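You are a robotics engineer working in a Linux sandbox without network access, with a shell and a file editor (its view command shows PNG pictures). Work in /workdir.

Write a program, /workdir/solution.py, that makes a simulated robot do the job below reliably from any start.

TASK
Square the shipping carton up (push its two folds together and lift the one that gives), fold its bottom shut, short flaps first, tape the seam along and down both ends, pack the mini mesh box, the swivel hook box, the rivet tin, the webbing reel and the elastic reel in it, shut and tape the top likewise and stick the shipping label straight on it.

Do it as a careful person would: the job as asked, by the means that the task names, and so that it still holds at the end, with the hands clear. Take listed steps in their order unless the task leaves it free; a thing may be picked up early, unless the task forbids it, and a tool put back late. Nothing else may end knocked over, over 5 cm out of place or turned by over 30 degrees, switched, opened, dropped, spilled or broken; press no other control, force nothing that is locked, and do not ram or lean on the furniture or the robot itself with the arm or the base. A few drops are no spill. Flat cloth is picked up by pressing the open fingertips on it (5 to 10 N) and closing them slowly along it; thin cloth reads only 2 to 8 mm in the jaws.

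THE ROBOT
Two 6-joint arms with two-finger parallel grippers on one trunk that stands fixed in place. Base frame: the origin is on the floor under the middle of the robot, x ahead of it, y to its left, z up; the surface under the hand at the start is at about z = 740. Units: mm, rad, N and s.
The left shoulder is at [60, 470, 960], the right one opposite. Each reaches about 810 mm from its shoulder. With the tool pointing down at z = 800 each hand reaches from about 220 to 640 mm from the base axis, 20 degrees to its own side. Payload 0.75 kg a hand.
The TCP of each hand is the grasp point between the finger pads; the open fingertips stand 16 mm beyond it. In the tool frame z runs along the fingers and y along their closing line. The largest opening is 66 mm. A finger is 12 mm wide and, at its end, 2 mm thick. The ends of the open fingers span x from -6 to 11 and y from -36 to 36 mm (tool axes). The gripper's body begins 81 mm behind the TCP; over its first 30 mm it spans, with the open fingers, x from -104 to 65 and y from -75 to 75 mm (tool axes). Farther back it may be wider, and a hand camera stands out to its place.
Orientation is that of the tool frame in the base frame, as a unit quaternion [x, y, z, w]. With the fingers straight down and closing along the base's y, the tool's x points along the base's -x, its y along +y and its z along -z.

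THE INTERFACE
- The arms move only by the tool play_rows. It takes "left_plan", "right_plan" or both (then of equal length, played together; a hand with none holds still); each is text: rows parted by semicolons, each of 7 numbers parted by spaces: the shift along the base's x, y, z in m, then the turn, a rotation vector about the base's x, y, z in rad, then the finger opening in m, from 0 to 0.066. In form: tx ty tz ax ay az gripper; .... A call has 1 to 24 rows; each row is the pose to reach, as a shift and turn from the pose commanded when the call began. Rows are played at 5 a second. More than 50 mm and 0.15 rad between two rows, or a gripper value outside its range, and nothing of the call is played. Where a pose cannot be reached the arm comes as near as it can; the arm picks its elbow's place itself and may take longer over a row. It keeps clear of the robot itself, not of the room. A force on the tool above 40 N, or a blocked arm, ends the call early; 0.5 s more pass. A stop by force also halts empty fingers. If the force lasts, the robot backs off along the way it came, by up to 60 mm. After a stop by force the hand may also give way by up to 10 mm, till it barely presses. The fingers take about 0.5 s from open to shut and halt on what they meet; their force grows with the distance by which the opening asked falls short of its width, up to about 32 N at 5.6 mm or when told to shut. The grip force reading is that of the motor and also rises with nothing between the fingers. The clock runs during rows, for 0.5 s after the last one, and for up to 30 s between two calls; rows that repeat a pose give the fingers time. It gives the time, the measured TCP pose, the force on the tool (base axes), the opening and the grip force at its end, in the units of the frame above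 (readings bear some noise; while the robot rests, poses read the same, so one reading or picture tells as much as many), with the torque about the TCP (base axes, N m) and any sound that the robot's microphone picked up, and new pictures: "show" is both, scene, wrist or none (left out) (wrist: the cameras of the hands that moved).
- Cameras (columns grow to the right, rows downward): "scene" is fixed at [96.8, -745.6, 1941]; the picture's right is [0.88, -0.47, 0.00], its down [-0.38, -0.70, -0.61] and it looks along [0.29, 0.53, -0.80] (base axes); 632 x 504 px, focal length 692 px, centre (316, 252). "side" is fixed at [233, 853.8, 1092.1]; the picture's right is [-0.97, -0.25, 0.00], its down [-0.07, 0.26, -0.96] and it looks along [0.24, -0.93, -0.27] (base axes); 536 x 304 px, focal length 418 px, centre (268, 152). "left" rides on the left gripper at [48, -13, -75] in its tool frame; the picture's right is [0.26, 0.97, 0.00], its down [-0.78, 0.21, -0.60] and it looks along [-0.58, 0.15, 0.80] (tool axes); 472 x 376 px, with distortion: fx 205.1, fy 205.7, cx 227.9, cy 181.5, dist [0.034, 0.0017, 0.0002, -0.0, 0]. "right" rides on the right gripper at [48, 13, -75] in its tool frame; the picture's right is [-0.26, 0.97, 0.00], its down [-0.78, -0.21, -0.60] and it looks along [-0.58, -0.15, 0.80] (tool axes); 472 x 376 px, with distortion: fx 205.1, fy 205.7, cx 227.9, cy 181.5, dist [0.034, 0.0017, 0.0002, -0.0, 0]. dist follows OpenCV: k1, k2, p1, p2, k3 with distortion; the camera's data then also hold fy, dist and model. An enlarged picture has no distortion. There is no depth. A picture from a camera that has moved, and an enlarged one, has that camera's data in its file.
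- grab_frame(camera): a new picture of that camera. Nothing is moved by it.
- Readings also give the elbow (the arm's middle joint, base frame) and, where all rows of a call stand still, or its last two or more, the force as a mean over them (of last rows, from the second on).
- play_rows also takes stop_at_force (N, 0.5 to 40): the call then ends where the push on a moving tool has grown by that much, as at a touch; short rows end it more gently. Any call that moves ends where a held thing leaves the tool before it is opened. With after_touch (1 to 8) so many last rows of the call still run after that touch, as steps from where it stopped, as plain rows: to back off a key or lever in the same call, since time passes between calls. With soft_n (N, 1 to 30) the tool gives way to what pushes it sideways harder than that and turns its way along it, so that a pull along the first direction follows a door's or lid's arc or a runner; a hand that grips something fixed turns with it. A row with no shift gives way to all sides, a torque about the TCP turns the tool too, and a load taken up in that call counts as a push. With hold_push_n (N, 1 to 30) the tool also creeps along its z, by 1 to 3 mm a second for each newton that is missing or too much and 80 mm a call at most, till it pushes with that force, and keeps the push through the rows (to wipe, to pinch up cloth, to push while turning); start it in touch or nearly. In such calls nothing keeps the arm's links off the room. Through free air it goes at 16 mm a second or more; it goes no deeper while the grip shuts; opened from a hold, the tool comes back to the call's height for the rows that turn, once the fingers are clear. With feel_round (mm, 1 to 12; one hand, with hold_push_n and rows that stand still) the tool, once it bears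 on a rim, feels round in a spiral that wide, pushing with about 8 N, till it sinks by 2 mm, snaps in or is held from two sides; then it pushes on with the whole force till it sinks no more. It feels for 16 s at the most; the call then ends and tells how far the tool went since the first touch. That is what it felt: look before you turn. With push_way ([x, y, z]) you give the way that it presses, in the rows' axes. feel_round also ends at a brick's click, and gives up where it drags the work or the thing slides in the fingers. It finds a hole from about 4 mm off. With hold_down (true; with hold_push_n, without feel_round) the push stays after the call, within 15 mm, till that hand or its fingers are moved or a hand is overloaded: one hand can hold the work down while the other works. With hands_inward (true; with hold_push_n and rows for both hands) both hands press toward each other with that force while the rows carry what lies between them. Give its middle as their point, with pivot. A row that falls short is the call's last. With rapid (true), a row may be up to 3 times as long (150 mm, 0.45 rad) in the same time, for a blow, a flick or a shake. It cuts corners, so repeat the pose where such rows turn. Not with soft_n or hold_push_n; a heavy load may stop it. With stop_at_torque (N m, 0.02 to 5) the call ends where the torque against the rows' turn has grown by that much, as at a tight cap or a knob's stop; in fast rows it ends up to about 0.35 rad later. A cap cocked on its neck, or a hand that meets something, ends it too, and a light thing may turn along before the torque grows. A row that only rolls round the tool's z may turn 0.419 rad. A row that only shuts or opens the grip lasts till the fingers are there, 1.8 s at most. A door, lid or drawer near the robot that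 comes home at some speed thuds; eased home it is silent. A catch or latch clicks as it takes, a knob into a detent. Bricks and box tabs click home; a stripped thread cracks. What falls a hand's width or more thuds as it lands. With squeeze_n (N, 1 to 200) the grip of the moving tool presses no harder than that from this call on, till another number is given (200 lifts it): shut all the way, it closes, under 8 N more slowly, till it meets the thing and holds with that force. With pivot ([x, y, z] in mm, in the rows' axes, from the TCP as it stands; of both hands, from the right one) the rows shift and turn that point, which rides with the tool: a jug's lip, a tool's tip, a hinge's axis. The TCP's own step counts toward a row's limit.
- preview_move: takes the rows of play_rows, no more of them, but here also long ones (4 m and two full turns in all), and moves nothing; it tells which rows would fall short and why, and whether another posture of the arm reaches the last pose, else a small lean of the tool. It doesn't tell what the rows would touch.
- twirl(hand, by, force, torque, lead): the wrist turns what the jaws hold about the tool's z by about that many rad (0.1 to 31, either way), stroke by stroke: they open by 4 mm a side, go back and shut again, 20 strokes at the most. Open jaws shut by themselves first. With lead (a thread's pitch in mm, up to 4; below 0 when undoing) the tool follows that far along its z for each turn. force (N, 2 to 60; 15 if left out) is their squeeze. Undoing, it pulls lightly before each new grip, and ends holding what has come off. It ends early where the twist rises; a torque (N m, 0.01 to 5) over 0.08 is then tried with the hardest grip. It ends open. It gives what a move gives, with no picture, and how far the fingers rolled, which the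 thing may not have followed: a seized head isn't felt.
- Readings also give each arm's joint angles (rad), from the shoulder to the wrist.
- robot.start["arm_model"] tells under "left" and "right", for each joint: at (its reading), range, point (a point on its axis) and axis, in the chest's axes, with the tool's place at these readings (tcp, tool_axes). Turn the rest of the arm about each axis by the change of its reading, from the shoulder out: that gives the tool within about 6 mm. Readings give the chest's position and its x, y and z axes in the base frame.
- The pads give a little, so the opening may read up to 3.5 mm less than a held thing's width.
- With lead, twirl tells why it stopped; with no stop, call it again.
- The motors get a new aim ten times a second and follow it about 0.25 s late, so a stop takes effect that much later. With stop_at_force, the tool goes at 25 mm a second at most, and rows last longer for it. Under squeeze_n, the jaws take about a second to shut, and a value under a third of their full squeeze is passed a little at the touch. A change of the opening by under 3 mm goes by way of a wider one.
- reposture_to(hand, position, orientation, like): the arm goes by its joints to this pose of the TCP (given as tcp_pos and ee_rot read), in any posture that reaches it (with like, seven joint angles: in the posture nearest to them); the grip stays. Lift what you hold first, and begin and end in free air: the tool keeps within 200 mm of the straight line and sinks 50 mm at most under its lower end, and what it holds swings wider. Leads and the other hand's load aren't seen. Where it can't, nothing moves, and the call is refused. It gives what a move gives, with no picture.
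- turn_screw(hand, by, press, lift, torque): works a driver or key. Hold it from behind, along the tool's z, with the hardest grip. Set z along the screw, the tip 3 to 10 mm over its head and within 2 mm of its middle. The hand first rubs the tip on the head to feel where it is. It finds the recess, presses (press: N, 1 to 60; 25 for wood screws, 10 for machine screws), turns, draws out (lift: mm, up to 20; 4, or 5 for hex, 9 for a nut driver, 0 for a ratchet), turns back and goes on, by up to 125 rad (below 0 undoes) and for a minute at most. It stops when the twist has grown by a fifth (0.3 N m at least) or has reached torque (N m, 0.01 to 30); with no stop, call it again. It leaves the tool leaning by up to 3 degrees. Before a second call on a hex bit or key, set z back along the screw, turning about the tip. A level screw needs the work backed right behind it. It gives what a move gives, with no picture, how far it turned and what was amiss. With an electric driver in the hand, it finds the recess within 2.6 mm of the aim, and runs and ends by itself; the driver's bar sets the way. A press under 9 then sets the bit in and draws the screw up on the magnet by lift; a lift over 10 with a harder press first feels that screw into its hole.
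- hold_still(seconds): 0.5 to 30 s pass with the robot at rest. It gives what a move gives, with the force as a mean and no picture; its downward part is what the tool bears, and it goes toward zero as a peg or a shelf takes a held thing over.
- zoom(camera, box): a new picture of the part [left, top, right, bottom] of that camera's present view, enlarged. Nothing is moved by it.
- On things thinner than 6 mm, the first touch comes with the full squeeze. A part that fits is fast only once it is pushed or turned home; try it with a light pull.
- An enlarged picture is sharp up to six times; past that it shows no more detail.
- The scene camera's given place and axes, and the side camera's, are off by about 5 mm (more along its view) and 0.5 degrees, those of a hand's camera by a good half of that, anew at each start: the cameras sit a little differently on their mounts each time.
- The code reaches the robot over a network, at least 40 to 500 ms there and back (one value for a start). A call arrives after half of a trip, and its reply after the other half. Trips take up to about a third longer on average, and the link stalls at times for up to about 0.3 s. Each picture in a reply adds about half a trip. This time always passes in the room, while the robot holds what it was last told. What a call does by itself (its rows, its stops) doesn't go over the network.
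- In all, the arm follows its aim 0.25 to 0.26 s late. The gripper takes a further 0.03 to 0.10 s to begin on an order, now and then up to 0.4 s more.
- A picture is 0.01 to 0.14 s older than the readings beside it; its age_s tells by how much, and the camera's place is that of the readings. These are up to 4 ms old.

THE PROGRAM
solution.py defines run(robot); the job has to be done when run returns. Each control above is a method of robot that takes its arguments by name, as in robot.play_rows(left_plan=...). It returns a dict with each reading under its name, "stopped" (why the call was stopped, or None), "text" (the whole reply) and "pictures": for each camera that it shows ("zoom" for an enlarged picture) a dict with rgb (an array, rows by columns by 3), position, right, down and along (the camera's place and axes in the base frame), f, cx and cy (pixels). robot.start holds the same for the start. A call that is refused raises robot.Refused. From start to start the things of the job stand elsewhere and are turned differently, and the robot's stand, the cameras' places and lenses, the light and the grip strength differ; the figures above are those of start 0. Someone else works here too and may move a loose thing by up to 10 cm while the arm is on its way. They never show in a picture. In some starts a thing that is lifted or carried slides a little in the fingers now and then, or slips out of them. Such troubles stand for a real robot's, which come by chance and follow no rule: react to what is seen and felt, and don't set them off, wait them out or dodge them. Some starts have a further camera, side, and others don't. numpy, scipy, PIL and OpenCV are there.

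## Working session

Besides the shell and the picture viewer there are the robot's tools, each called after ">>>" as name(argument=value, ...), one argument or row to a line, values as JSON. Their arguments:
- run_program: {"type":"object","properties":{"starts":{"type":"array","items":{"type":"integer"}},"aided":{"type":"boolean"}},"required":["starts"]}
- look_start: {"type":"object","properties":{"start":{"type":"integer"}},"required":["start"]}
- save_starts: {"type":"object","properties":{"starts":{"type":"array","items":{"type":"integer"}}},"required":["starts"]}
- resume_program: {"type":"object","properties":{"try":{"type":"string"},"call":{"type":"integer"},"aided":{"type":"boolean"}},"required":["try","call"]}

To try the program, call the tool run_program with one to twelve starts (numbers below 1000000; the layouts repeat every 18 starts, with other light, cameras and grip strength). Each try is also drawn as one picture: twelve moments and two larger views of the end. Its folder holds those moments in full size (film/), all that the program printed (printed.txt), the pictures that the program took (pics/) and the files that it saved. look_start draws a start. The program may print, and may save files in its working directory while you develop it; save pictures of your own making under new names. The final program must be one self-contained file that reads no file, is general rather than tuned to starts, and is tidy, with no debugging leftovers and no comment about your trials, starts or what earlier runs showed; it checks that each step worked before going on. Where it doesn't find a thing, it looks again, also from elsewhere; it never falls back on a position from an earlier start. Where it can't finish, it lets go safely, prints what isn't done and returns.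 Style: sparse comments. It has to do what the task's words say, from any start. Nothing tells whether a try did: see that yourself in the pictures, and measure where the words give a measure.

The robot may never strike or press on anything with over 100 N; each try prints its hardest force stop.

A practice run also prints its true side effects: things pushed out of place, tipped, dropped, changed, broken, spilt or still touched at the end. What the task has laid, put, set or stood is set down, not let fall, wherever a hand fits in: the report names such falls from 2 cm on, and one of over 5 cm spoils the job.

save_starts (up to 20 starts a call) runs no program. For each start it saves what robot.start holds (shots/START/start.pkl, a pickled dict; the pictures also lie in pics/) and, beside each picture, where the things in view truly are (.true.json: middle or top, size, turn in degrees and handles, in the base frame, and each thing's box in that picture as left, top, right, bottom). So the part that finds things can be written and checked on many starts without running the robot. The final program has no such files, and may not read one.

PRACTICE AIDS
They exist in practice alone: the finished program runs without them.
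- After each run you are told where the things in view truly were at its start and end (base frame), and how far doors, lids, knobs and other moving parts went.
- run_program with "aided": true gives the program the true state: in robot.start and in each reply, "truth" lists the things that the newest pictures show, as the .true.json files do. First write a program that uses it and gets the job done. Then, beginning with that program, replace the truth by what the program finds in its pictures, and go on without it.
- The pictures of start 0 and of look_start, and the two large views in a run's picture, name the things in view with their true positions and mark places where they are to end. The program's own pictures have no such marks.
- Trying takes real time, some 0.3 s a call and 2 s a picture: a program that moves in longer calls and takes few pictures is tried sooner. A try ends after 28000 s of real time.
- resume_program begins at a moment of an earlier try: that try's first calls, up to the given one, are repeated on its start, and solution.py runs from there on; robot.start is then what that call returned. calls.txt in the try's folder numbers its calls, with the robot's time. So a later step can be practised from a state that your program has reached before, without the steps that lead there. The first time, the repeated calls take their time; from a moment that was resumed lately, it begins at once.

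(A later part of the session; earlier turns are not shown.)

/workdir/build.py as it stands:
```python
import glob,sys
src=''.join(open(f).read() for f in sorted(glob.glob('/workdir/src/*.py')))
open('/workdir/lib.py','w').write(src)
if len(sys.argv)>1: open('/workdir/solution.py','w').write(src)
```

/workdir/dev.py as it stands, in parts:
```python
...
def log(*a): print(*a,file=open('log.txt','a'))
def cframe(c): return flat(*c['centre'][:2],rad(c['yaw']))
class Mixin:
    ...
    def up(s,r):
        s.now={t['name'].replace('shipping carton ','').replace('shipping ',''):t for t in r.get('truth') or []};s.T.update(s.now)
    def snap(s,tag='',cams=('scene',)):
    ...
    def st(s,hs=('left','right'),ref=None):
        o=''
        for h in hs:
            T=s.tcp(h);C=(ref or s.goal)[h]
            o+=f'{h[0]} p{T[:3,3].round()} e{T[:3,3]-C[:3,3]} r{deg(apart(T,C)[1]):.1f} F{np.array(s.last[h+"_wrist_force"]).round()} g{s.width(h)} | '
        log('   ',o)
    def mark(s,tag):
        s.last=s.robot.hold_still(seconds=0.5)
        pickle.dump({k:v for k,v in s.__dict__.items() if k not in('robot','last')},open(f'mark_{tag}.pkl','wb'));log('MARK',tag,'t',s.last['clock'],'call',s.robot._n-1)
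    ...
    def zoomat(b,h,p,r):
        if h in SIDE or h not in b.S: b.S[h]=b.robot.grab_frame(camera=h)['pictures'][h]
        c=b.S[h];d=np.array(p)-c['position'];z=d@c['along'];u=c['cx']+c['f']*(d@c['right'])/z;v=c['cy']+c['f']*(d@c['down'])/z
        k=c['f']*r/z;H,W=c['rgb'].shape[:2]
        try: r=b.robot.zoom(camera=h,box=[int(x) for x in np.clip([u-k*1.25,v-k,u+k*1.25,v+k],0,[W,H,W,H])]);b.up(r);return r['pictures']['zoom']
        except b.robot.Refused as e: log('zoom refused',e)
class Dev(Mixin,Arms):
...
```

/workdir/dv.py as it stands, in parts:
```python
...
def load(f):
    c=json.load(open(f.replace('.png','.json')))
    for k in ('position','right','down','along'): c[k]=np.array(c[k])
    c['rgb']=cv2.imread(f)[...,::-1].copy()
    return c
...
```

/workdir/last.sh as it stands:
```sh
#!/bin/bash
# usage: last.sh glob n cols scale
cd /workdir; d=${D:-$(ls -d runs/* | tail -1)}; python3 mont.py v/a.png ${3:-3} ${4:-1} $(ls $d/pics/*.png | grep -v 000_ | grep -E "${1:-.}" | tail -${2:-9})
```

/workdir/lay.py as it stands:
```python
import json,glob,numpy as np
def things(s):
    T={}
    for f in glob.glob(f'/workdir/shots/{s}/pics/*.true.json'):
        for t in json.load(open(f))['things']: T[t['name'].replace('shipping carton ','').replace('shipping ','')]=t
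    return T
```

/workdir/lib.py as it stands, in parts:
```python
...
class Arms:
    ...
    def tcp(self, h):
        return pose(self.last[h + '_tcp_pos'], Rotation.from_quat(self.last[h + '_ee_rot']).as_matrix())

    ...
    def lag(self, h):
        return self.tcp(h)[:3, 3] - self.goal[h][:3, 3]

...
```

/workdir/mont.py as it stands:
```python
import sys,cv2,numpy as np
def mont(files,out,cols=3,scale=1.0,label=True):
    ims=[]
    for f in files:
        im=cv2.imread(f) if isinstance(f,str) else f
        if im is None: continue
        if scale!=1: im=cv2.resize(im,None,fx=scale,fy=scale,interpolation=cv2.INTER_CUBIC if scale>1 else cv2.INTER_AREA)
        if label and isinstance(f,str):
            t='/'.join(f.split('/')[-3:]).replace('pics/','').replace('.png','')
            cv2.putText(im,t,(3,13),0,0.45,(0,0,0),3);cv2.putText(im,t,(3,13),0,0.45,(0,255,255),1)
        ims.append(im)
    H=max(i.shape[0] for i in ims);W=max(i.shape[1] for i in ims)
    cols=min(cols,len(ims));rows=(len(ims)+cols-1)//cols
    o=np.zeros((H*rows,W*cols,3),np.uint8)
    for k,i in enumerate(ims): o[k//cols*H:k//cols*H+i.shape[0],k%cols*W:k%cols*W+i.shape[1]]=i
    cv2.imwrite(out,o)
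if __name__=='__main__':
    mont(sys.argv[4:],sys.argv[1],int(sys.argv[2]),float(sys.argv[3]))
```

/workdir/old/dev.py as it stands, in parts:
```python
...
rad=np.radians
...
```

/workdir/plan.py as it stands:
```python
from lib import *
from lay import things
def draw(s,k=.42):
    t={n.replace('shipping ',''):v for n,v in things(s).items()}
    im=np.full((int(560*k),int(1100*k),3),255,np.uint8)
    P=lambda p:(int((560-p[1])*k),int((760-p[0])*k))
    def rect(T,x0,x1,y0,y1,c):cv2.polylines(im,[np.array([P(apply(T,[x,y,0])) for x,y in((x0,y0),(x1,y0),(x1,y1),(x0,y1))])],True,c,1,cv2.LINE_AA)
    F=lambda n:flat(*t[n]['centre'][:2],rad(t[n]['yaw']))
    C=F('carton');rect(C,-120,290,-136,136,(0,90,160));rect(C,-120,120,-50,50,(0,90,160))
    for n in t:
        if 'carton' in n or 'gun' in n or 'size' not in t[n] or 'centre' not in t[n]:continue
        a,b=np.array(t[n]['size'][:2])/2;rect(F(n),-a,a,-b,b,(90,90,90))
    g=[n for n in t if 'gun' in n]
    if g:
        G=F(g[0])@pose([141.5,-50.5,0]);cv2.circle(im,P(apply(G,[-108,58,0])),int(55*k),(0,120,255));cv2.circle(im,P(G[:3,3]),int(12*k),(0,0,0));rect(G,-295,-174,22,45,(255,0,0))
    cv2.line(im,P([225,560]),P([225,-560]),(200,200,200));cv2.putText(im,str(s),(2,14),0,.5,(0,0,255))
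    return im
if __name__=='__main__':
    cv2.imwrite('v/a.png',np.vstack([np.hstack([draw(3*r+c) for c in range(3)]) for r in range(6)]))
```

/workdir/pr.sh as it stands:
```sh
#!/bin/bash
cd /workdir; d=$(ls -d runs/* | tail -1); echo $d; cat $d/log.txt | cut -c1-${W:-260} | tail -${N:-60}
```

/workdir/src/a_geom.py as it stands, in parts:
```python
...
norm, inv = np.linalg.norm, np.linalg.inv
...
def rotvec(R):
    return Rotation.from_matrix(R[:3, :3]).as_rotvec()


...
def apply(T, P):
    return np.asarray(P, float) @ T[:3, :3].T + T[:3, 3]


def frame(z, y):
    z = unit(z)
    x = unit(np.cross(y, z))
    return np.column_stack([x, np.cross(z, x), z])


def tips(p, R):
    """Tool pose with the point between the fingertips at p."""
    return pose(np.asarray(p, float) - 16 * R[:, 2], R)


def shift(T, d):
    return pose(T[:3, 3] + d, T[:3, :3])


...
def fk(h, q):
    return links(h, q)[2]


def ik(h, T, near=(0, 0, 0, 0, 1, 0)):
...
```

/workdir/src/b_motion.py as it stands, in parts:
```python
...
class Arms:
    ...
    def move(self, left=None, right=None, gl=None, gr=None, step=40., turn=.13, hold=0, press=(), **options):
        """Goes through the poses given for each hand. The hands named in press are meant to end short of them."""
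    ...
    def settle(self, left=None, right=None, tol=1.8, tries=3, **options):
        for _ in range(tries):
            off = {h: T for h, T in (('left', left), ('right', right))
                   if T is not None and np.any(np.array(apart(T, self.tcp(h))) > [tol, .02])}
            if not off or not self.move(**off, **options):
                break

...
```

View /workdir/v/a.png

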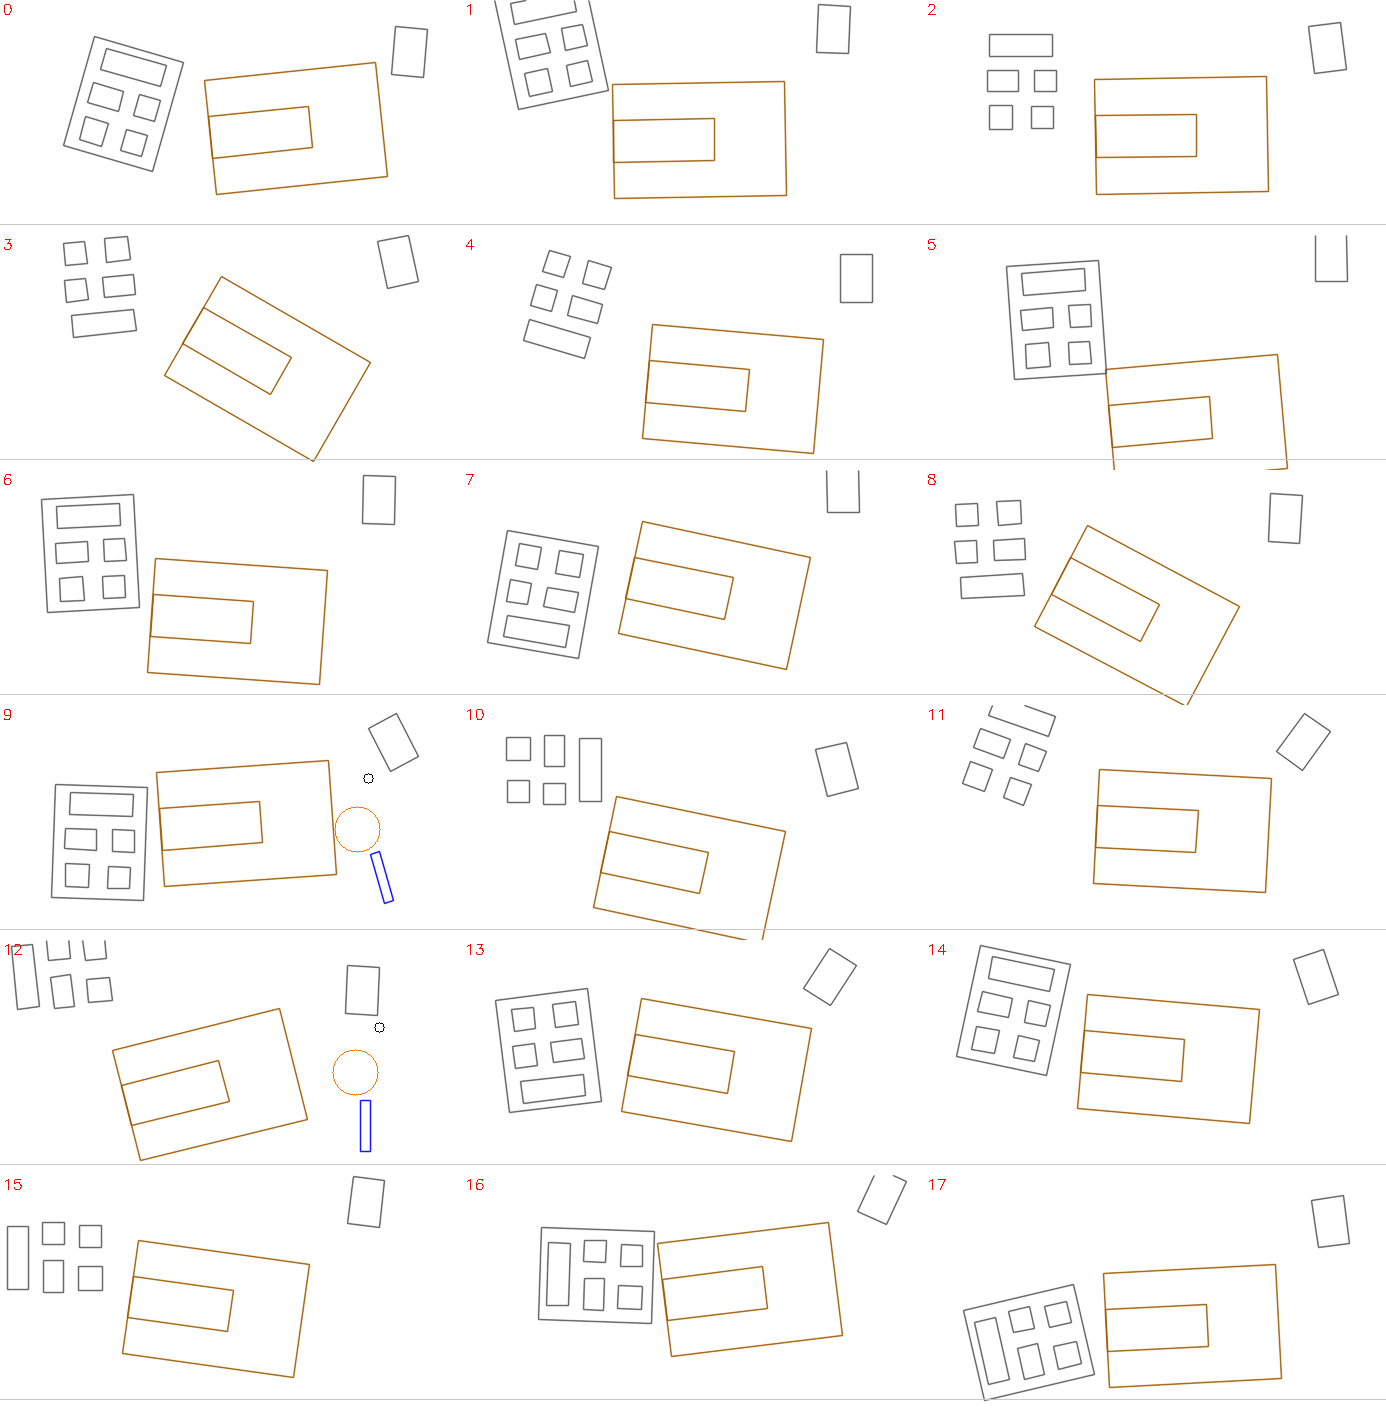

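```bash
cd /workdir
cat > sq.py <<'E'
from dev import *
def corner(s,t,u,z):
    """s=+1 pushes toward +u (left hand); the inner corner of the tip is at u,z"""
    t=rad(t);R=frame([s*np.sin(t),0,-np.cos(t)],[0,s,0])
    return tips(np.array([u,0,z])+6*R[:,0],R)
def opening(b,C,tl=20,tr=18,h=10,top=100):
    both=('left','right')
    L=lambda t,u,z=0:C@corner(1,t,u,12*np.sin(rad(t))+z)
    l0,r0=L(tl,-129),C@corner(-1,tr,300,12*np.sin(rad(tr)))
    b.move(left=[up(b.tcp('left'),10),up(l0,60),up(l0,18)],right=[up(b.tcp('right'),10),up(r0,60),up(r0,18)],gl=0,gr=0);b.settle(left=up(l0,18),right=up(r0,18))
    b.move(left=up(l0,-7),right=up(r0,-7),step=7,press=both)
    dr,dl=b.lag('right')[2]-7,b.lag('left')[2]-7;R=lambda t,u,z:up(C@corner(-1,t,u,z),dr);log('table',dl,dr)
    b.move(right=R(tr,300,h),step=5);b.settle(right=R(tr,300,h),tol=.8)
    b.move(right=R(tr,262,h),step=6,press=both);b.st();b.snap('push')
    b.move(right=[R(tr,256,h+12),R(tr,258,h+35)],step=5,press=both);b.st();b.snap('lift')
    return L,R,dl
E
cat > solution.py <<'E'
import sys
sys.path.insert(0,'/workdir')
from sq import *
@guard
def run(robot):
    b=Dev(robot);both=('left','right')
    C=cframe(b.T['carton'])
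    L,R,dl=opening(b,C)
    if b.T['left wall']['now']<6:return
    for th in (30,50,70,85,100):
        b.move(left=L(20+min(th,80)*.43,-129,dl-5),right=R(18+th*.25,105+170*np.cos(rad(th)),4+166*np.sin(rad(th))),step=10,press=both);b.st();b.snap(th)
    b.mark('a')
    robot.hold_still(seconds=20);b.snap('held')
    b.move(right=[R(18+th*.25,112+170*np.cos(rad(th)),4+170*np.sin(rad(th))) for th in (85,70,55)]+[R(30,260,190)],step=20);b.snap('rel')
    robot.hold_still(seconds=10);b.snap('10s')
E
```

```text
(no output)
```

>>> run_program(
  starts=[13,2],
  aided=true,
)

```text
start 13: the program ran to its end; ended at 15 s after 13 calls; force stops 1, the hardest at 41 N; side effects: order carton right is still touched; order carton left is still touched; picture: runs/026_start13/film.png
truly, at the start (base frame, mm): shipping carton middle [465.0, 38.0, 742.0], turned -100.0 degrees; mini mesh box middle [406.0, 343.0, 762.0], turned 97.0 degrees; shipping carton inside top [421.0, 46.0, 828.0], turned -100.0 degrees; swivel hook box middle [496.0, 309.0, 757.0], turned 97.0 degrees; rivet tin middle [484.0, 410.0, 756.0], turned 97.0 degrees; webbing reel middle [583.0, 314.0, 759.0], turned 97.0 degrees; elastic reel middle [571.0, 413.0, 765.0], turned 97.0 degrees; shipping label middle [672.0, -316.0, 815.0], turned -122.0 degrees; picking tray middle [496.0, 354.0, 746.0], turned 97.0 degrees; shipping carton back bottom flap middle [342.0, -112.0, 752.0], turned to 0.0 degrees (shut 90.0, open 0.0); shipping carton front bottom flap middle [373.0, 55.0, 742.0], turned to 0.0 degrees (shut 90.0, open 0.0); shipping carton back wall middle [435.0, -129.0, 752.0], turned to 178.0 degrees (shut 90.0, open 0.0); shipping carton left bottom flap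 middle [383.0, 89.0, 749.0], turned to 0.0 degrees (shut 90.0, open 0.0); shipping carton left wall middle [471.0, 73.0, 749.0], turned to 2.0 degrees (shut 90.0, open 0.0); shipping carton left top flap middle [560.0, 57.0, 749.0], turned to 0.0 degrees (shut 90.0, open 0.0); shipping carton back top flap middle [527.0, -146.0, 752.0], turned to 0.0 degrees (shut 90.0, open 0.0)
truly, at the end (base frame, mm): shipping carton middle [471.0, 56.0, 752.0], turned -101.0 degrees; mini mesh box middle [406.0, 343.0, 762.0], turned 97.0 degrees; shipping carton inside top [428.0, 71.0, 838.0], turned -101.0 degrees; swivel hook box middle [496.0, 309.0, 757.0], turned 97.0 degrees; rivet tin middle [484.0, 410.0, 756.0], turned 97.0 degrees; webbing reel middle [583.0, 314.0, 759.0], turned 97.0 degrees; elastic reel middle [571.0, 413.0, 765.0], turned 97.0 degrees; shipping label middle [672.0, -316.0, 815.0], turned -122.0 degrees; shipping carton left wall middle [478.0, 91.0, 756.0], turned to 2.0 degrees (shut 90.0, open 0.0); shipping carton right wall middle [433.0, -145.0, 772.0], turned to 2.0 degrees (shut 90.0, open 0.0); shipping carton left top flap middle [566.0, 74.0, 757.0], turned to 0.0 degrees (shut 90.0, open 0.0); shipping carton back wall middle [439.0, -110.0, 776.0], turned to 178.0 degrees (shut 90.0, open 0.0); shipping carton right top flap middle [521.0, -162.0, 773.0], turned to -0.0 degrees (shut 90.0, open 0.0); shipping carton right bottom flap middle [344.0, -128.0, 772.0], turned to -0.0 degrees (shut 90.0, open 0.0); shipping carton left bottom flap middle [390.0, 108.0, 756.0], turned to 0.0 degrees (shut 90.0, open 0.0); blue tape gun middle [433.0, -377.0, 769.0], turned -5.0 degrees
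truly, parts that move: shipping carton back bottom flap turns from 90 (shut) to 0 (open) degrees: 0 at the start, 0 to 0 on the way, 0 at the end; shipping carton front bottom flap turns from 90 (shut) to 0 (open) degrees: 0 at the start, 0 to 0 on the way, 0 at the end; shipping carton back wall turns from 90 (shut) to 0 (open) degrees: 178 at the start, 178 to 178 on the way, 178 at the end; shipping carton left bottom flap turns from 90 (shut) to 0 (open) degrees: 0 at the start, 0 to 0 on the way, 0 at the end; shipping carton left wall turns from 90 (shut) to 0 (open) degrees: 2 at the start, 2 to 2 on the way, 2 at the end; shipping carton left top flap turns from 90 (shut) to 0 (open) degrees: 0 at the start, 0 to 0 on the way, 0 at the end; shipping carton back top flap turns from 90 (shut) to 0 (open) degrees: 0 at the start, 0 to 0 on the way, 0 at the end; shipping carton right top flap turns from 90 (shut) to 0 (open) degrees: -0 at the start, -0 to -0 on the way, -0 at the end

start 2: the program ran to its end; ended at 15 s after 12 calls; force stops 0; side effects: order carton is still touched; order carton right is still touched; order carton left is still touched; picture: runs/026_start2/film.png
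truly, at the start (base frame, mm): shipping carton middle [436.0, 31.0, 742.0], turned -89.0 degrees; mini mesh box middle [652.0, 328.0, 762.0], turned -90.0 degrees; shipping carton inside top [392.0, 30.0, 828.0], turned -89.0 degrees; swivel hook box middle [567.0, 372.0, 757.0], turned -90.0 degrees; rivet tin middle [567.0, 270.0, 756.0], turned -90.0 degrees; webbing reel middle [480.0, 377.0, 759.0], turned -90.0 degrees; elastic reel middle [480.0, 277.0, 765.0], turned -90.0 degrees; shipping label middle [646.0, -401.0, 815.0], turned -83.0 degrees; shipping carton back bottom flap middle [345.0, -141.0, 752.0], turned to 0.0 degrees (shut 90.0, open 0.0); shipping carton right bottom flap middle [350.0, -176.0, 745.0], turned to -0.0 degrees (shut 90.0, open 0.0); shipping carton back wall middle [439.0, -139.0, 752.0], turned to 178.0 degrees (shut 90.0, open 0.0); shipping carton front bottom flap middle [342.0, 29.0, 742.0], turned to 0.0 degrees (shut 90.0, open 0.0); shipping carton right wall middle [440.0, -174.0, 745.0], turned to 2.0 degrees (shut 90.0, open 0.0); shipping carton left bottom flap middle [346.0, 65.0, 749.0], turned to 0.0 degrees (shut 90.0, open 0.0); shipping carton left wall middle [436.0, 66.0, 749.0], turned to 2.0 degrees (shut 90.0, open 0.0); shipping carton back top flap middle [533.0, -137.0, 752.0], turned to 0.0 degrees (shut 90.0, open 0.0)
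truly, at the end (base frame, mm): shipping carton middle [441.0, 39.0, 752.0], turned -89.0 degrees; mini mesh box middle [652.0, 328.0, 762.0], turned -90.0 degrees; shipping carton inside top [396.0, 46.0, 839.0], turned -89.0 degrees; swivel hook box middle [567.0, 372.0, 757.0], turned -90.0 degrees; rivet tin middle [567.0, 270.0, 756.0], turned -90.0 degrees; webbing reel middle [480.0, 377.0, 759.0], turned -90.0 degrees; elastic reel middle [480.0, 277.0, 765.0], turned -90.0 degrees; shipping label middle [646.0, -401.0, 815.0], turned -83.0 degrees; shipping carton left wall middle [440.0, 74.0, 756.0], turned to 2.0 degrees (shut 90.0, open 0.0); shipping carton right wall middle [444.0, -165.0, 773.0], turned to 2.0 degrees (shut 90.0, open 0.0); shipping carton left bottom flap middle [350.0, 73.0, 756.0], turned to 0.0 degrees (shut 90.0, open 0.0); shipping carton back wall middle [443.0, -130.0, 777.0], turned to 178.0 degrees (shut 90.0, open 0.0); shipping carton right bottom flap middle [354.0, -167.0, 773.0], turned to -0.0 degrees (shut 90.0, open 0.0); shipping carton right top flap middle [534.0, -164.0, 773.0], turned to -0.0 degrees (shut 90.0, open 0.0); shipping carton left top flap middle [530.0, 76.0, 756.0], turned to 0.0 degrees (shut 90.0, open 0.0); blue tape gun middle [414.0, -403.0, 769.0], turned 16.0 degrees
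truly, parts that move: shipping carton back bottom flap turns from 90 (shut) to 0 (open) degrees: 0 at the start, 0 to 0 on the way, 0 at the end; shipping carton right bottom flap turns from 90 (shut) to 0 (open) degrees: -0 at the start, -0 to -0 on the way, -0 at the end; shipping carton back wall turns from 90 (shut) to 0 (open) degrees: 178 at the start, 178 to 178 on the way, 178 at the end; shipping carton front bottom flap turns from 90 (shut) to 0 (open) degrees: 0 at the start, 0 to 0 on the way, 0 at the end; shipping carton right wall turns from 90 (shut) to 0 (open) degrees: 2 at the start, 2 to 2 on the way, 2 at the end; shipping carton left bottom flap turns from 90 (shut) to 0 (open) degrees: 0 at the start, 0 to 0 on the way, 0 at the end; shipping carton left wall turns from 90 (shut) to 0 (open) degrees: 2 at the start, 2 to 2 on the way, 2 at the end; shipping carton back top flap turns from 90 (shut) to 0 (open) degrees: 0 at the start, 0 to 0 on the way, 0 at the end
```

```bash
cd /workdir; for d in $(ls -d runs/* | tail -2); do echo $d; cut -c1-170 $d/log.txt; done
```

```text
runs/026_start13
table -1.2872027925285465 2.528993773027878
STOP 8.4 stopped in row 2 (right hand): the force on the tool passed its limit at 41 N (the readings are from after the stop); th
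    l p[494. 178. 756.] e[4.1 6.  0. ] r0.6 F[-1.  3.  3.] g0.0 | r p[ 418. -241.  762.] e[ -0.2 -10.2  -3.9] r1.2 F[-7. -7.  2.] g0.0 | 
[push] t=12.6 BW=178 carton[469  53 742]y-101.0t0 LW=2 
    l p[496. 182. 756.] e[ 6.1  9.2 -0.1] r1.0 F[-0.  4.  3.] g0.0 | r p[ 419. -236.  796.] e[ 0.3 -8.9 -4.8] r1.2 F[-1. -2. -5.] g0.0 | 
[lift] t=14.8 BW=178 carton[471  56 752]y-101.0t5 LW=2 
runs/026_start2
table 4.312797207471476 4.028993773027878
    l p[437. 169. 762.] e[ 3.6 -2.2 11.7] r1.3 F[-6.  6. 20.] g0.0 | r p[ 446. -262.  764.] e[  5.4 -20.6  -3.4] r2.4 F[ -6. -10.   2.] g0.1 | 
[push] t=12.7 BW=178 carton[438  38 742]y-89.0t0 LW=2 RW=2 
    l p[439. 170. 762.] e[ 5.  -1.3 11.6] r1.4 F[-8.  8. 19.] g0.0 | r p[ 449. -258.  799.] e[  8.2 -20.8  -3.7] r2.4 F[-0. -7. -5.] g0.1 | 
[lift] t=15.1 BW=178 carton[441  39 752]y-89.0t5 LW=2 RW=2 
```

```bash
cd /workdir; cat > solution.py <<'E'
import sys
sys.path.insert(0,'/workdir')
from sq import *
@guard
def run(robot):
    b=Dev(robot);both=('left','right')
    C=cframe(b.T['carton']);tl,tr=20,18
    l0,r0=C@corner(1,tl,-132,12*np.sin(rad(tl))),C@corner(-1,tr,302,12*np.sin(rad(tr)))
    b.move(left=[up(l0,60),up(l0,18)],right=[up(r0,60),up(r0,18)],gl=0,gr=0);b.settle(left=up(l0,18),right=up(r0,18))
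    for z in (4,0,-3,-6):
        b.move(left=up(l0,z),right=up(r0,z),step=5,press=both);log(z,b.lag('left')[2]+z,b.lag('right')[2]+z,b.last['left_wrist_force'][2],b.last['right_wrist_force'][2])
    dr,dl=b.lag('right')[2]-6,b.lag('left')[2]-6
    for hl in (4.5,6.5,8.5):
      for hr in (6,9,12,15):
        C=cframe(b.T['carton'])
        L=lambda u,z:up(C@corner(1,tl,u,z),dl);R=lambda u,z:up(C@corner(-1,tr,u,z),dr)
        b.move(left=L(-129,hl),right=R(299,hr),step=8);b.settle(left=L(-129,hl),right=R(299,hr),tol=.8)
        b.move(left=L(-92,hl),right=R(262,hr),step=8,press=both)
        z=[b.lag('left')[2]+hl,b.lag('right')[2]+hr]
        if hr==9 or hl==4.5:
            for h in both:b.zoomat(h,apply(b.tcp(h),[-6,0,16]),22)
        b.move(right=R(262,hr+22),step=8,press=both);b.snap((hl,hr,np.array(z),b.last['right_wrist_force'][1]))
        b.move(right=R(262,hr),step=8,press=both)
        b.move(left=L(-129,hl),right=R(299,hr),step=12);b.up(robot.grab_frame(camera='scene'))
E
```

```text
(no output)
```

>>> run_program(
  starts=[13],
  aided=true,
)

```text
start 13: the program ran to its end; ended at 118 s after 151 calls; force stops 2, the hardest at 42 N; side effects: order carton left is still touched; picture: runs/027_start13/film.png
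truly, at the start (base frame, mm): shipping carton middle [465.0, 38.0, 742.0], turned -100.0 degrees; mini mesh box middle [406.0, 343.0, 762.0], turned 97.0 degrees; shipping carton inside top [421.0, 46.0, 828.0], turned -100.0 degrees; swivel hook box middle [496.0, 309.0, 757.0], turned 97.0 degrees; rivet tin middle [484.0, 410.0, 756.0], turned 97.0 degrees; webbing reel middle [583.0, 314.0, 759.0], turned 97.0 degrees; elastic reel middle [571.0, 413.0, 765.0], turned 97.0 degrees; shipping label middle [672.0, -316.0, 815.0], turned -122.0 degrees; picking tray middle [496.0, 354.0, 746.0], turned 97.0 degrees; shipping carton back bottom flap middle [342.0, -112.0, 752.0], turned to 0.0 degrees (shut 90.0, open 0.0); shipping carton front bottom flap middle [373.0, 55.0, 742.0], turned to 0.0 degrees (shut 90.0, open 0.0); shipping carton back wall middle [435.0, -129.0, 752.0], turned to 178.0 degrees (shut 90.0, open 0.0); shipping carton left bottom flap middle [383.0, 89.0, 749.0], turned to 0.0 degrees (shut 90.0, open 0.0); shipping carton left wall middle [471.0, 73.0, 749.0], turned to 2.0 degrees (shut 90.0, open 0.0); shipping carton left top flap middle [560.0, 57.0, 749.0], turned to 0.0 degrees (shut 90.0, open 0.0); shipping carton back top flap middle [527.0, -146.0, 752.0], turned to 0.0 degrees (shut 90.0, open 0.0)
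truly, at the end (base frame, mm): shipping carton middle [475.0, 100.0, 742.0], turned -91.0 degrees; mini mesh box middle [406.0, 343.0, 762.0], turned 97.0 degrees; shipping carton inside top [431.0, 100.0, 828.0], turned -91.0 degrees; swivel hook box middle [496.0, 309.0, 757.0], turned 97.0 degrees; rivet tin middle [484.0, 410.0, 756.0], turned 97.0 degrees; webbing reel middle [583.0, 314.0, 759.0], turned 97.0 degrees; elastic reel middle [571.0, 413.0, 765.0], turned 97.0 degrees; shipping label middle [672.0, -316.0, 815.0], turned -122.0 degrees; shipping carton left wall middle [476.0, 135.0, 749.0], turned to 2.0 degrees (shut 90.0, open 0.0); shipping carton left top flap middle [566.0, 134.0, 749.0], turned to 0.0 degrees (shut 90.0, open 0.0); shipping carton left bottom flap middle [386.0, 136.0, 749.0], turned to -0.0 degrees (shut 90.0, open 0.0); shipping carton right wall middle [473.0, -106.0, 745.0], turned to 2.0 degrees (shut 90.0, open 0.0); picking tray middle [496.0, 354.0, 746.0], turned 97.0 degrees; shipping carton front top flap middle [569.0, 99.0, 742.0], turned to 0.1 degrees (shut 90.0, open 0.0); shipping carton front bottom flap middle [382.0, 100.0, 742.0], turned to 0.1 degrees (shut 90.0, open 0.0); shipping carton right bottom flap middle [384.0, -105.0, 745.0], turned to 0.0 degrees (shut 90.0, open 0.0)
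truly, parts that move: shipping carton back bottom flap turns from 90 (shut) to 0 (open) degrees: 0 at the start, 0 to 0 on the way, 0 at the end; shipping carton front bottom flap turns from 90 (shut) to 0 (open) degrees: 0 at the start, 0 to 0.1 on the way, 0.1 at the end; shipping carton back wall turns from 90 (shut) to 0 (open) degrees: 178 at the start, 172 to 178 on the way, 178 at the end; shipping carton left bottom flap turns from 90 (shut) to 0 (open) degrees: 0 at the start, 0 to 0 on the way, -0 at the end; shipping carton left wall turns from 90 (shut) to 0 (open) degrees: 2 at the start, 2 to 8 on the way, 2 at the end; shipping carton left top flap turns from 90 (shut) to 0 (open) degrees: 0 at the start, 0 to 0 on the way, 0 at the end; shipping carton back top flap turns from 90 (shut) to 0 (open) degrees: 0 at the start, 0 to 0 on the way, 0 at the end; shipping carton right top flap turns from 90 (shut) to 0 (open) degrees: -0 at the start, -0 to 0.2 on the way, 0.2 at the end
```

```bash
cd /workdir; ./pr.sh; ./last.sh zoom 12 4 .7
```

```text
runs/027_start13
4 6.412797207471499 3.1289937730279007 2.1 2.4
0 2.412797207471499 2.7289937730278098 2.8 17.1
-3 -0.9872027925284783 2.6289937730279007 3.5 23.2
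-6 -1.087202792528501 2.4289937730278552 10.1 30.9
[(4.5, 6, array([4.7, 4.3]), -9.8)] t=15.0 BW=178 carton[476  43 747]y-101.0t2 LW=2 RW=2 
[(4.5, 9, array([4.2, 5.1]), -8.4)] t=23.8 BW=178 carton[473  46 748]y-101.0t3 LW=2 RW=2 
[(4.5, 12, array([4.9, 9.2]), -10.2)] t=32.6 BW=175 carton[471  52 744]y-103.0t1 LW=5 RW=5 
[(4.5, 15, array([ 6.4, 13.9]), -0.6)] t=41.4 BW=178 carton[461  23 742]y-98.0t0 LW=2 RW=2 
[(6.5, 6, array([9.5, 4.2]), -8.5)] t=51.2 BW=178 carton[470  24 747]y-98.0t2 LW=2 RW=2 
[(6.5, 9, array([8.6, 5.5]), -8.4)] t=60.2 BW=178 carton[473  29 747]y-99.0t3 LW=2 RW=2 
[(6.5, 12, array([ 4. , 10.1]), -10.4)] t=68.7 BW=172 carton[471  34 742]y-99.0t0 LW=8 RW=8 
[(6.5, 15, array([ 6.9, 14.5]), 0.3)] t=77.2 BW=178 carton[462   8 742]y-96.0t0 LW=2 RW=2 
STOP 85.6 stopped in row 5 (right hand): the force on the tool passed its limit at 40 N (the readings are from after the stop); th
[(8.5, 6, array([8.5, 6. ]), -7.7)] t=87.2 BW=178 carton[474  10 747]y-95.0t2 LW=2 RW=2 
[(8.5, 9, array([10.8,  5.9]), -3.0)] t=96.7 BW=178 carton[476  40 748]y-94.0t3 LW=2 RW=2 
[(8.5, 12, array([10.9, 11.1]), -0.5)] t=106.1 BW=178 carton[483  70 742]y-92.0t0 LW=2 RW=2 
STOP 112.7 stopped in row 1 (left hand): the force on the tool passed its limit at 42 N (the readings are from after the stop); the
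[(8.5, 15, array([11.6, 11. ]), -6.3)] t=115.4 BW=178 carton[481  86 747]y-92.0t3 LW=2 RW=2 
```

View /workdir/v/a.png

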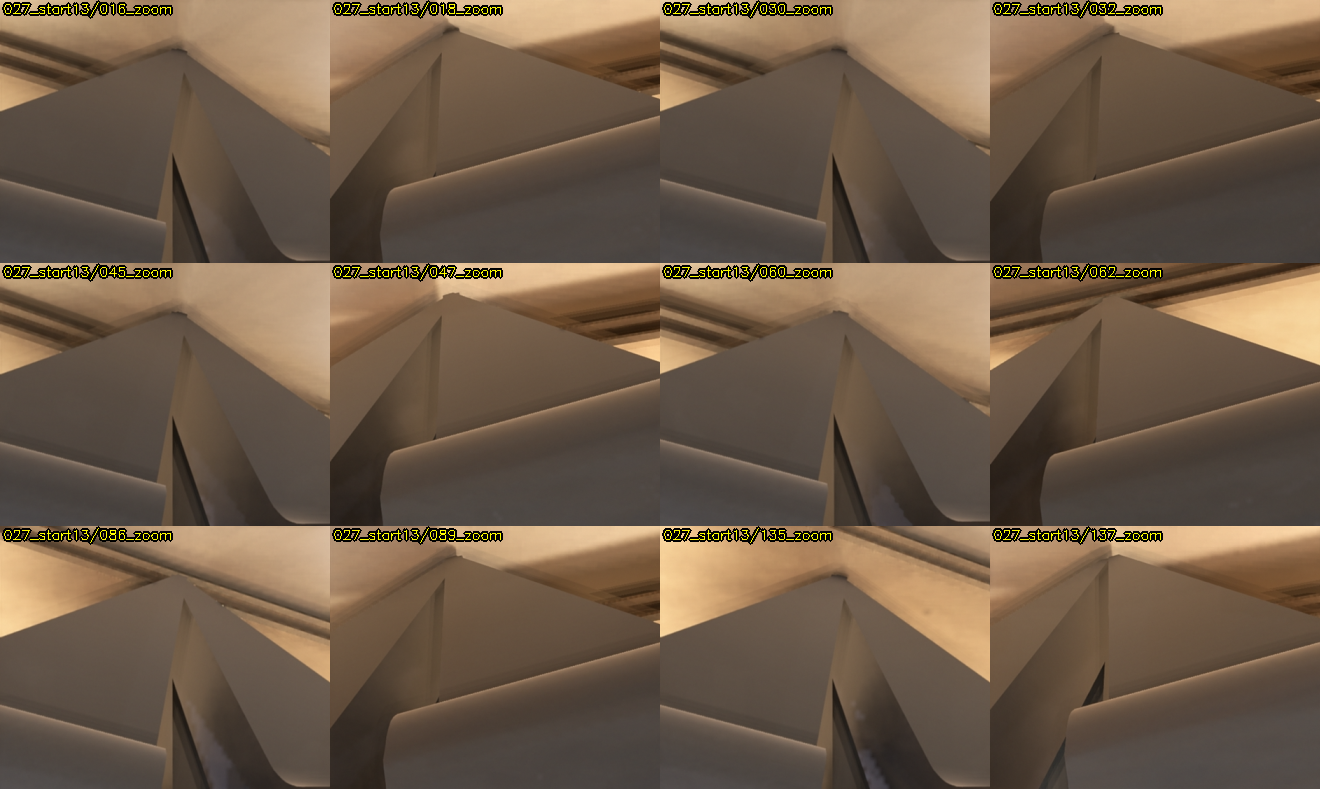

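```bash
cd /workdir
cat > sq.py <<'E'
from dev import *
both=('left','right')
def corner(s,t,u,z):
    """s=+1 pushes toward +u (left hand); the inner corner of the tip is at u,z"""
    t=rad(t);R=frame([s*np.sin(t),0,-np.cos(t)],[0,s,0])
    return tips(np.array([u,0,z])+6*R[:,0],R)
def opening(b,C,tl=20,tr=18,h=12):
    l0,r0=C@corner(1,tl,-130,12*np.sin(rad(tl))),C@corner(-1,tr,300,12*np.sin(rad(tr)))
    b.move(left=[up(l0,60),up(l0,18)],right=[up(r0,60),up(r0,18)],gl=0,gr=0);b.settle(left=up(l0,18),right=up(r0,18))
    b.move(left=up(l0,-7),right=up(r0,-6),step=6,press=both)
    dr,dl=b.lag('right')[2]-6,b.lag('left')[2]-7;log('table',dl,dr)
    L=lambda t,u,z=0:up(C@corner(1,t,u,12*np.sin(rad(t))+z),dl);R=lambda t,u,z:up(C@corner(-1,t,u,z),dr)
    b.move(left=L(tl,-130,1.5),right=R(tr,300,h),step=6);b.settle(left=L(tl,-130,1.5),right=R(tr,300,h),tol=.8)
    b.move(left=L(tl,-85,1.5),right=R(tr,252,h),step=8,press=both);b.st();b.snap('push')
    b.move(right=R(tr,250,h+35),step=6,press=both);b.st();b.snap('lift')
    return L,R
E
cat > solution.py <<'E'
import sys
sys.path.insert(0,'/workdir')
from sq import *
@guard
def run(robot):
    b=Dev(robot)
    C=cframe(b.T['carton'])
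    L,R=opening(b,C)
    if b.T['left wall']['now']<6:return
    for th in (30,50,70,85,100):
        b.move(left=L(20+min(th,80)*.43,-105,-1),right=R(18+th*.25,108+170*np.cos(rad(th)),4+166*np.sin(rad(th))),step=10,press=both);b.st();b.snap(th)
    b.mark('a')
    robot.hold_still(seconds=20);b.snap('held')
    b.move(left=L(54,-120,0),right=[R(18+th*.25,112+170*np.cos(rad(th)),4+170*np.sin(rad(th))) for th in (85,70,55)]+[R(30,260,190)],step=20);b.snap('rel')
    robot.hold_still(seconds=10);b.snap('10s')
E
```

```text
(no output)
```

>>> run_program(
  starts=[13],
  aided=true,
)

```text
start 13: the program ran to its end; ended at 15 s after 12 calls; force stops 0; side effects: order carton right is still touched; order carton back is still touched; order carton left is still touched; picture: runs/028_start13/film.png
truly, at the start (base frame, mm): shipping carton middle [465.0, 38.0, 742.0], turned -100.0 degrees; mini mesh box middle [406.0, 343.0, 762.0], turned 97.0 degrees; shipping carton inside top [421.0, 46.0, 828.0], turned -100.0 degrees; swivel hook box middle [496.0, 309.0, 757.0], turned 97.0 degrees; rivet tin middle [484.0, 410.0, 756.0], turned 97.0 degrees; webbing reel middle [583.0, 314.0, 759.0], turned 97.0 degrees; elastic reel middle [571.0, 413.0, 765.0], turned 97.0 degrees; shipping label middle [672.0, -316.0, 815.0], turned -122.0 degrees; picking tray middle [496.0, 354.0, 746.0], turned 97.0 degrees; shipping carton back bottom flap middle [342.0, -112.0, 752.0], turned to 0.0 degrees (shut 90.0, open 0.0); shipping carton front bottom flap middle [373.0, 55.0, 742.0], turned to 0.0 degrees (shut 90.0, open 0.0); shipping carton back wall middle [435.0, -129.0, 752.0], turned to 178.0 degrees (shut 90.0, open 0.0); shipping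 carton left bottom flap middle [383.0, 89.0, 749.0], turned to 0.0 degrees (shut 90.0, open 0.0); shipping carton left wall middle [471.0, 73.0, 749.0], turned to 2.0 degrees (shut 90.0, open 0.0); shipping carton left top flap middle [560.0, 57.0, 749.0], turned to 0.0 degrees (shut 90.0, open 0.0); shipping carton back top flap middle [527.0, -146.0, 752.0], turned to 0.0 degrees (shut 90.0, open 0.0)
truly, at the end (base frame, mm): shipping carton middle [474.0, 47.0, 750.0], turned -102.0 degrees; mini mesh box middle [406.0, 343.0, 762.0], turned 97.0 degrees; shipping carton inside top [431.0, 63.0, 837.0], turned -102.0 degrees; swivel hook box middle [496.0, 309.0, 757.0], turned 97.0 degrees; rivet tin middle [484.0, 410.0, 756.0], turned 97.0 degrees; webbing reel middle [583.0, 314.0, 759.0], turned 97.0 degrees; elastic reel middle [571.0, 413.0, 765.0], turned 97.0 degrees; shipping label middle [672.0, -316.0, 815.0], turned -122.0 degrees; shipping carton left wall middle [481.0, 82.0, 755.0], turned to 2.0 degrees (shut 90.0, open 0.0); shipping carton right wall middle [431.0, -153.0, 768.0], turned to 2.0 degrees (shut 90.0, open 0.0); shipping carton left top flap middle [569.0, 63.0, 755.0], turned to 0.0 degrees (shut 90.0, open 0.0); shipping carton right top flap middle [519.0, -171.0, 768.0], turned to -0.0 degrees (shut 90.0, open 0.0); shipping carton left bottom flap middle [393.0, 101.0, 755.0], turned to 0.0 degrees (shut 90.0, open 0.0); shipping carton back wall middle [439.0, -118.0, 772.0], turned to 178.0 degrees (shut 90.0, open 0.0); blue tape gun middle [433.0, -377.0, 769.0], turned -5.0 degrees; shipping carton right bottom flap middle [343.0, -134.0, 768.0], turned to -0.0 degrees (shut 90.0, open 0.0)
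truly, parts that move: shipping carton back bottom flap turns from 90 (shut) to 0 (open) degrees: 0 at the start, 0 to 0 on the way, 0 at the end; shipping carton front bottom flap turns from 90 (shut) to 0 (open) degrees: 0 at the start, 0 to 0 on the way, 0 at the end; shipping carton back wall turns from 90 (shut) to 0 (open) degrees: 178 at the start, 178 to 178 on the way, 178 at the end; shipping carton left bottom flap turns from 90 (shut) to 0 (open) degrees: 0 at the start, 0 to 0 on the way, 0 at the end; shipping carton left wall turns from 90 (shut) to 0 (open) degrees: 2 at the start, 2 to 2 on the way, 2 at the end; shipping carton left top flap turns from 90 (shut) to 0 (open) degrees: 0 at the start, 0 to 0 on the way, 0 at the end; shipping carton back top flap turns from 90 (shut) to 0 (open) degrees: 0 at the start, 0 to 0 on the way, 0 at the end; shipping carton right top flap turns from 90 (shut) to 0 (open) degrees: -0 at the start, -0 to -0 on the way, -0 at the end
```

```bash
cd /workdir; W=170 ./pr.sh
```

```text
runs/028_start13
table -1.087202792528501 2.4289937730278552
    l p[501. 162. 763.] e[19.7 29.3  5.5] r3.0 F[-7. 15.  8.] g0.0 | r p[ 431. -249.  765.] e[ 11.4 -28.1  -2.5] r2.9 F[-11. -18.  10.] g0.0 | 
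[push] t=12.6 BW=178 carton[473  46 742]y-102.0t0 LW=2 
    l p[502. 162. 762.] e[20.2 29.8  5. ] r3.2 F[-5. 14.  8.] g0.0 | r p[ 430. -245.  796.] e[  9.8 -26.5  -6.9] r2.9 F[ -3. -14.  -5.] g0.0 | 
[lift] t=14.4 BW=178 carton[474  47 750]y-102.0t4 LW=2 
```

```bash
cd /workdir; cat >> src/a_geom.py <<'E'


def jacobian(h, q):
    """Shift (mm) and turn of the TCP for each joint's turn."""
    T = fk(h, q)
    moved = [fk(h, q + 1e-5 * e) for e in np.eye(6)]
    return np.array([np.r_[M[:3, 3] - T[:3, 3], rotvec(M @ inv(T))] for M in moved]).T / 1e-5
E
python3 build.py; cat > solution.py <<'E'
import sys
sys.path.insert(0,'/workdir')
from sq import *
@guard
def run(robot):
    b=Dev(robot);D=[]
    C=cframe(b.T['carton'])
    for t in (20,-10):
      l0,r0=C@corner(1,t,-20,12),C@corner(-1,t,200,16)
      b.move(left=[up(l0,60),up(l0,18)],right=[up(r0,60),up(r0,18)],gl=0,gr=0);b.settle(left=up(l0,18),right=up(r0,18))
      for d in ([0,0,-4],[0,0,-9],[8,0,-9],[-8,0,-9],[0,8,-9],[0,-8,-9],[0,0,-9],[0,0,-3]):
        d=np.array(d);b.move(left=shift(l0,d),right=shift(r0,d*[-1,-1,1]),step=6,press=both)
        for h in both:
            q=b.q(h);D.append((ik(h,b.cmd[h],q)-ik(h,b.tcp(h),q),jacobian(h,q).T@np.r_[np.array(b.last[h+'_wrist_force'])/1000,b.last[h+'_moment']]))
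      b.move(left=up(l0,40),right=up(r0,40))
    pickle.dump(D,open('D.pkl','wb'))
E
```

```text
(no output)
```

>>> run_program(
  starts=[13],
  aided=true,
)

```text
start 13: the program ran to its end; ended at 20 s after 17 calls; force stops 0; side effects: none; picture: runs/029_start13/film.png
truly, at the start (base frame, mm): shipping carton middle [465.0, 38.0, 742.0], turned -100.0 degrees; mini mesh box middle [406.0, 343.0, 762.0], turned 97.0 degrees; shipping carton inside top [421.0, 46.0, 828.0], turned -100.0 degrees; swivel hook box middle [496.0, 309.0, 757.0], turned 97.0 degrees; rivet tin middle [484.0, 410.0, 756.0], turned 97.0 degrees; webbing reel middle [583.0, 314.0, 759.0], turned 97.0 degrees; elastic reel middle [571.0, 413.0, 765.0], turned 97.0 degrees; shipping label middle [672.0, -316.0, 815.0], turned -122.0 degrees; picking tray middle [496.0, 354.0, 746.0], turned 97.0 degrees; shipping carton back bottom flap middle [342.0, -112.0, 752.0], turned to 0.0 degrees (shut 90.0, open 0.0); shipping carton front bottom flap middle [373.0, 55.0, 742.0], turned to 0.0 degrees (shut 90.0, open 0.0); shipping carton back wall middle [435.0, -129.0, 752.0], turned to 178.0 degrees (shut 90.0, open 0.0); shipping carton left bottom flap middle [383.0, 89.0, 749.0], turned to 0.0 degrees (shut 90.0, open 0.0); shipping carton left wall middle [471.0, 73.0, 749.0], turned to 2.0 degrees (shut 90.0, open 0.0); shipping carton left top flap middle [560.0, 57.0, 749.0], turned to 0.0 degrees (shut 90.0, open 0.0); shipping carton back top flap middle [527.0, -146.0, 752.0], turned to 0.0 degrees (shut 90.0, open 0.0)
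truly, at the end (base frame, mm): shipping carton middle [468.0, 40.0, 742.0], turned -100.0 degrees; mini mesh box middle [406.0, 343.0, 762.0], turned 97.0 degrees; shipping carton inside top [425.0, 48.0, 828.0], turned -100.0 degrees; swivel hook box middle [496.0, 309.0, 757.0], turned 97.0 degrees; rivet tin middle [484.0, 410.0, 756.0], turned 97.0 degrees; webbing reel middle [583.0, 314.0, 759.0], turned 97.0 degrees; elastic reel middle [571.0, 413.0, 765.0], turned 97.0 degrees; shipping label middle [672.0, -316.0, 815.0], turned -122.0 degrees; shipping carton left wall middle [474.0, 75.0, 749.0], turned to 2.0 degrees (shut 90.0, open 0.0); shipping carton back wall middle [440.0, -127.0, 752.0], turned to 178.0 degrees (shut 90.0, open 0.0); shipping carton left top flap middle [563.0, 60.0, 749.0], turned to 0.0 degrees (shut 90.0, open 0.0); shipping carton left bottom flap middle [386.0, 90.0, 749.0], turned to 0.0 degrees (shut 90.0, open 0.0); shipping carton front top flap middle [561.0, 24.0, 742.0], turned to 0.1 degrees (shut 90.0, open 0.0); shipping carton back top flap middle [532.0, -143.0, 752.0], turned to 0.0 degrees (shut 90.0, open 0.0); shipping carton front bottom flap middle [376.0, 56.0, 742.0], turned to 0.1 degrees (shut 90.0, open 0.0); shipping carton back bottom flap middle [347.0, -111.0, 752.0], turned to 0.0 degrees (shut 90.0, open 0.0)
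truly, parts that move: shipping carton back bottom flap turns from 90 (shut) to 0 (open) degrees: 0 at the start, 0 to 0 on the way, 0 at the end; shipping carton front bottom flap turns from 90 (shut) to 0 (open) degrees: 0 at the start, 0 to 0.1 on the way, 0.1 at the end; shipping carton back wall turns from 90 (shut) to 0 (open) degrees: 178 at the start, 178 to 178 on the way, 178 at the end; shipping carton left bottom flap turns from 90 (shut) to 0 (open) degrees: 0 at the start, 0 to 0 on the way, 0 at the end; shipping carton left wall turns from 90 (shut) to 0 (open) degrees: 2 at the start, 2 to 2 on the way, 2 at the end; shipping carton left top flap turns from 90 (shut) to 0 (open) degrees: 0 at the start, 0 to 0 on the way, 0 at the end; shipping carton back top flap turns from 90 (shut) to 0 (open) degrees: 0 at the start, 0 to 0 on the way, 0 at the end; shipping carton right top flap turns from 90 (shut) to 0 (open) degrees: -0 at the start, -0 to -0 on the way, 0 at the end
```

```bash
cd /workdir; ./pr.sh; python3 -c "
import pickle,glob,numpy as np
np.set_printoptions(precision=2,suppress=True,linewidth=200)
D=np.array(pickle.load(open(sorted(glob.glob('runs/*/D.pkl'))[-1],'rb')))
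for j in range(6):
    out=[]
    for k in range(2):
      for s in (slice(k,16,2),slice(16+k,32,2)):
        x,y=D[s,0,j],D[s,1,j];p=np.polyfit(x,y,1);out.append('K=%.0f off=%.2f res=%.2f rng=%.3f'%(-p[0],p[1],np.std(y-np.polyval(p,x)),np.ptp(x)))
    print(j,' | '.join(out))
"
```

```text
runs/029_start13
STOP 19.7 stopped in row 1 (left hand): the arm was blocked (hand on the other arm); the commanded pose is now the measured one
Traceback (most recent call last):
  File "/workdir/dev.py", line 47, in run
    try: f(robot)
         ~^^^^^^^
  File "solution.py", line 12, in run
    d=np.array(d);b.move(left=shift(l0,d),right=shift(r0,d*[-1,-1,1]),step=6,press=both)
                  ~~~~~~^^^^^^^^^^^^^^^^^^^^^^^^^^^^^^^^^^^^^^^^^^^^^^^^^^^^^^^^^^^^^^^^
  File "/workdir/lib.py", line 235, in move
    raise Failed('the %s hand cannot reach %s' % (h, nxt[h][:3, 3].round()))
lib.Failed: the left hand cannot reach [469.  61. 765.]
Traceback (most recent call last):
  File "<string>", line 4, in <module>
    D=np.array(pickle.load(open(sorted(glob.glob('runs/*/D.pkl'))[-1],'rb')))
                                ~~~~~~~~~~~~~~~~~~~~~~~~~~~~~~~~~^^^^
IndexError: list index out of range
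```

```bash
cd /workdir; sed -i 's/for t in (20,-10)/for t in (20,35)/' solution.py
```

```text
(no output)
```

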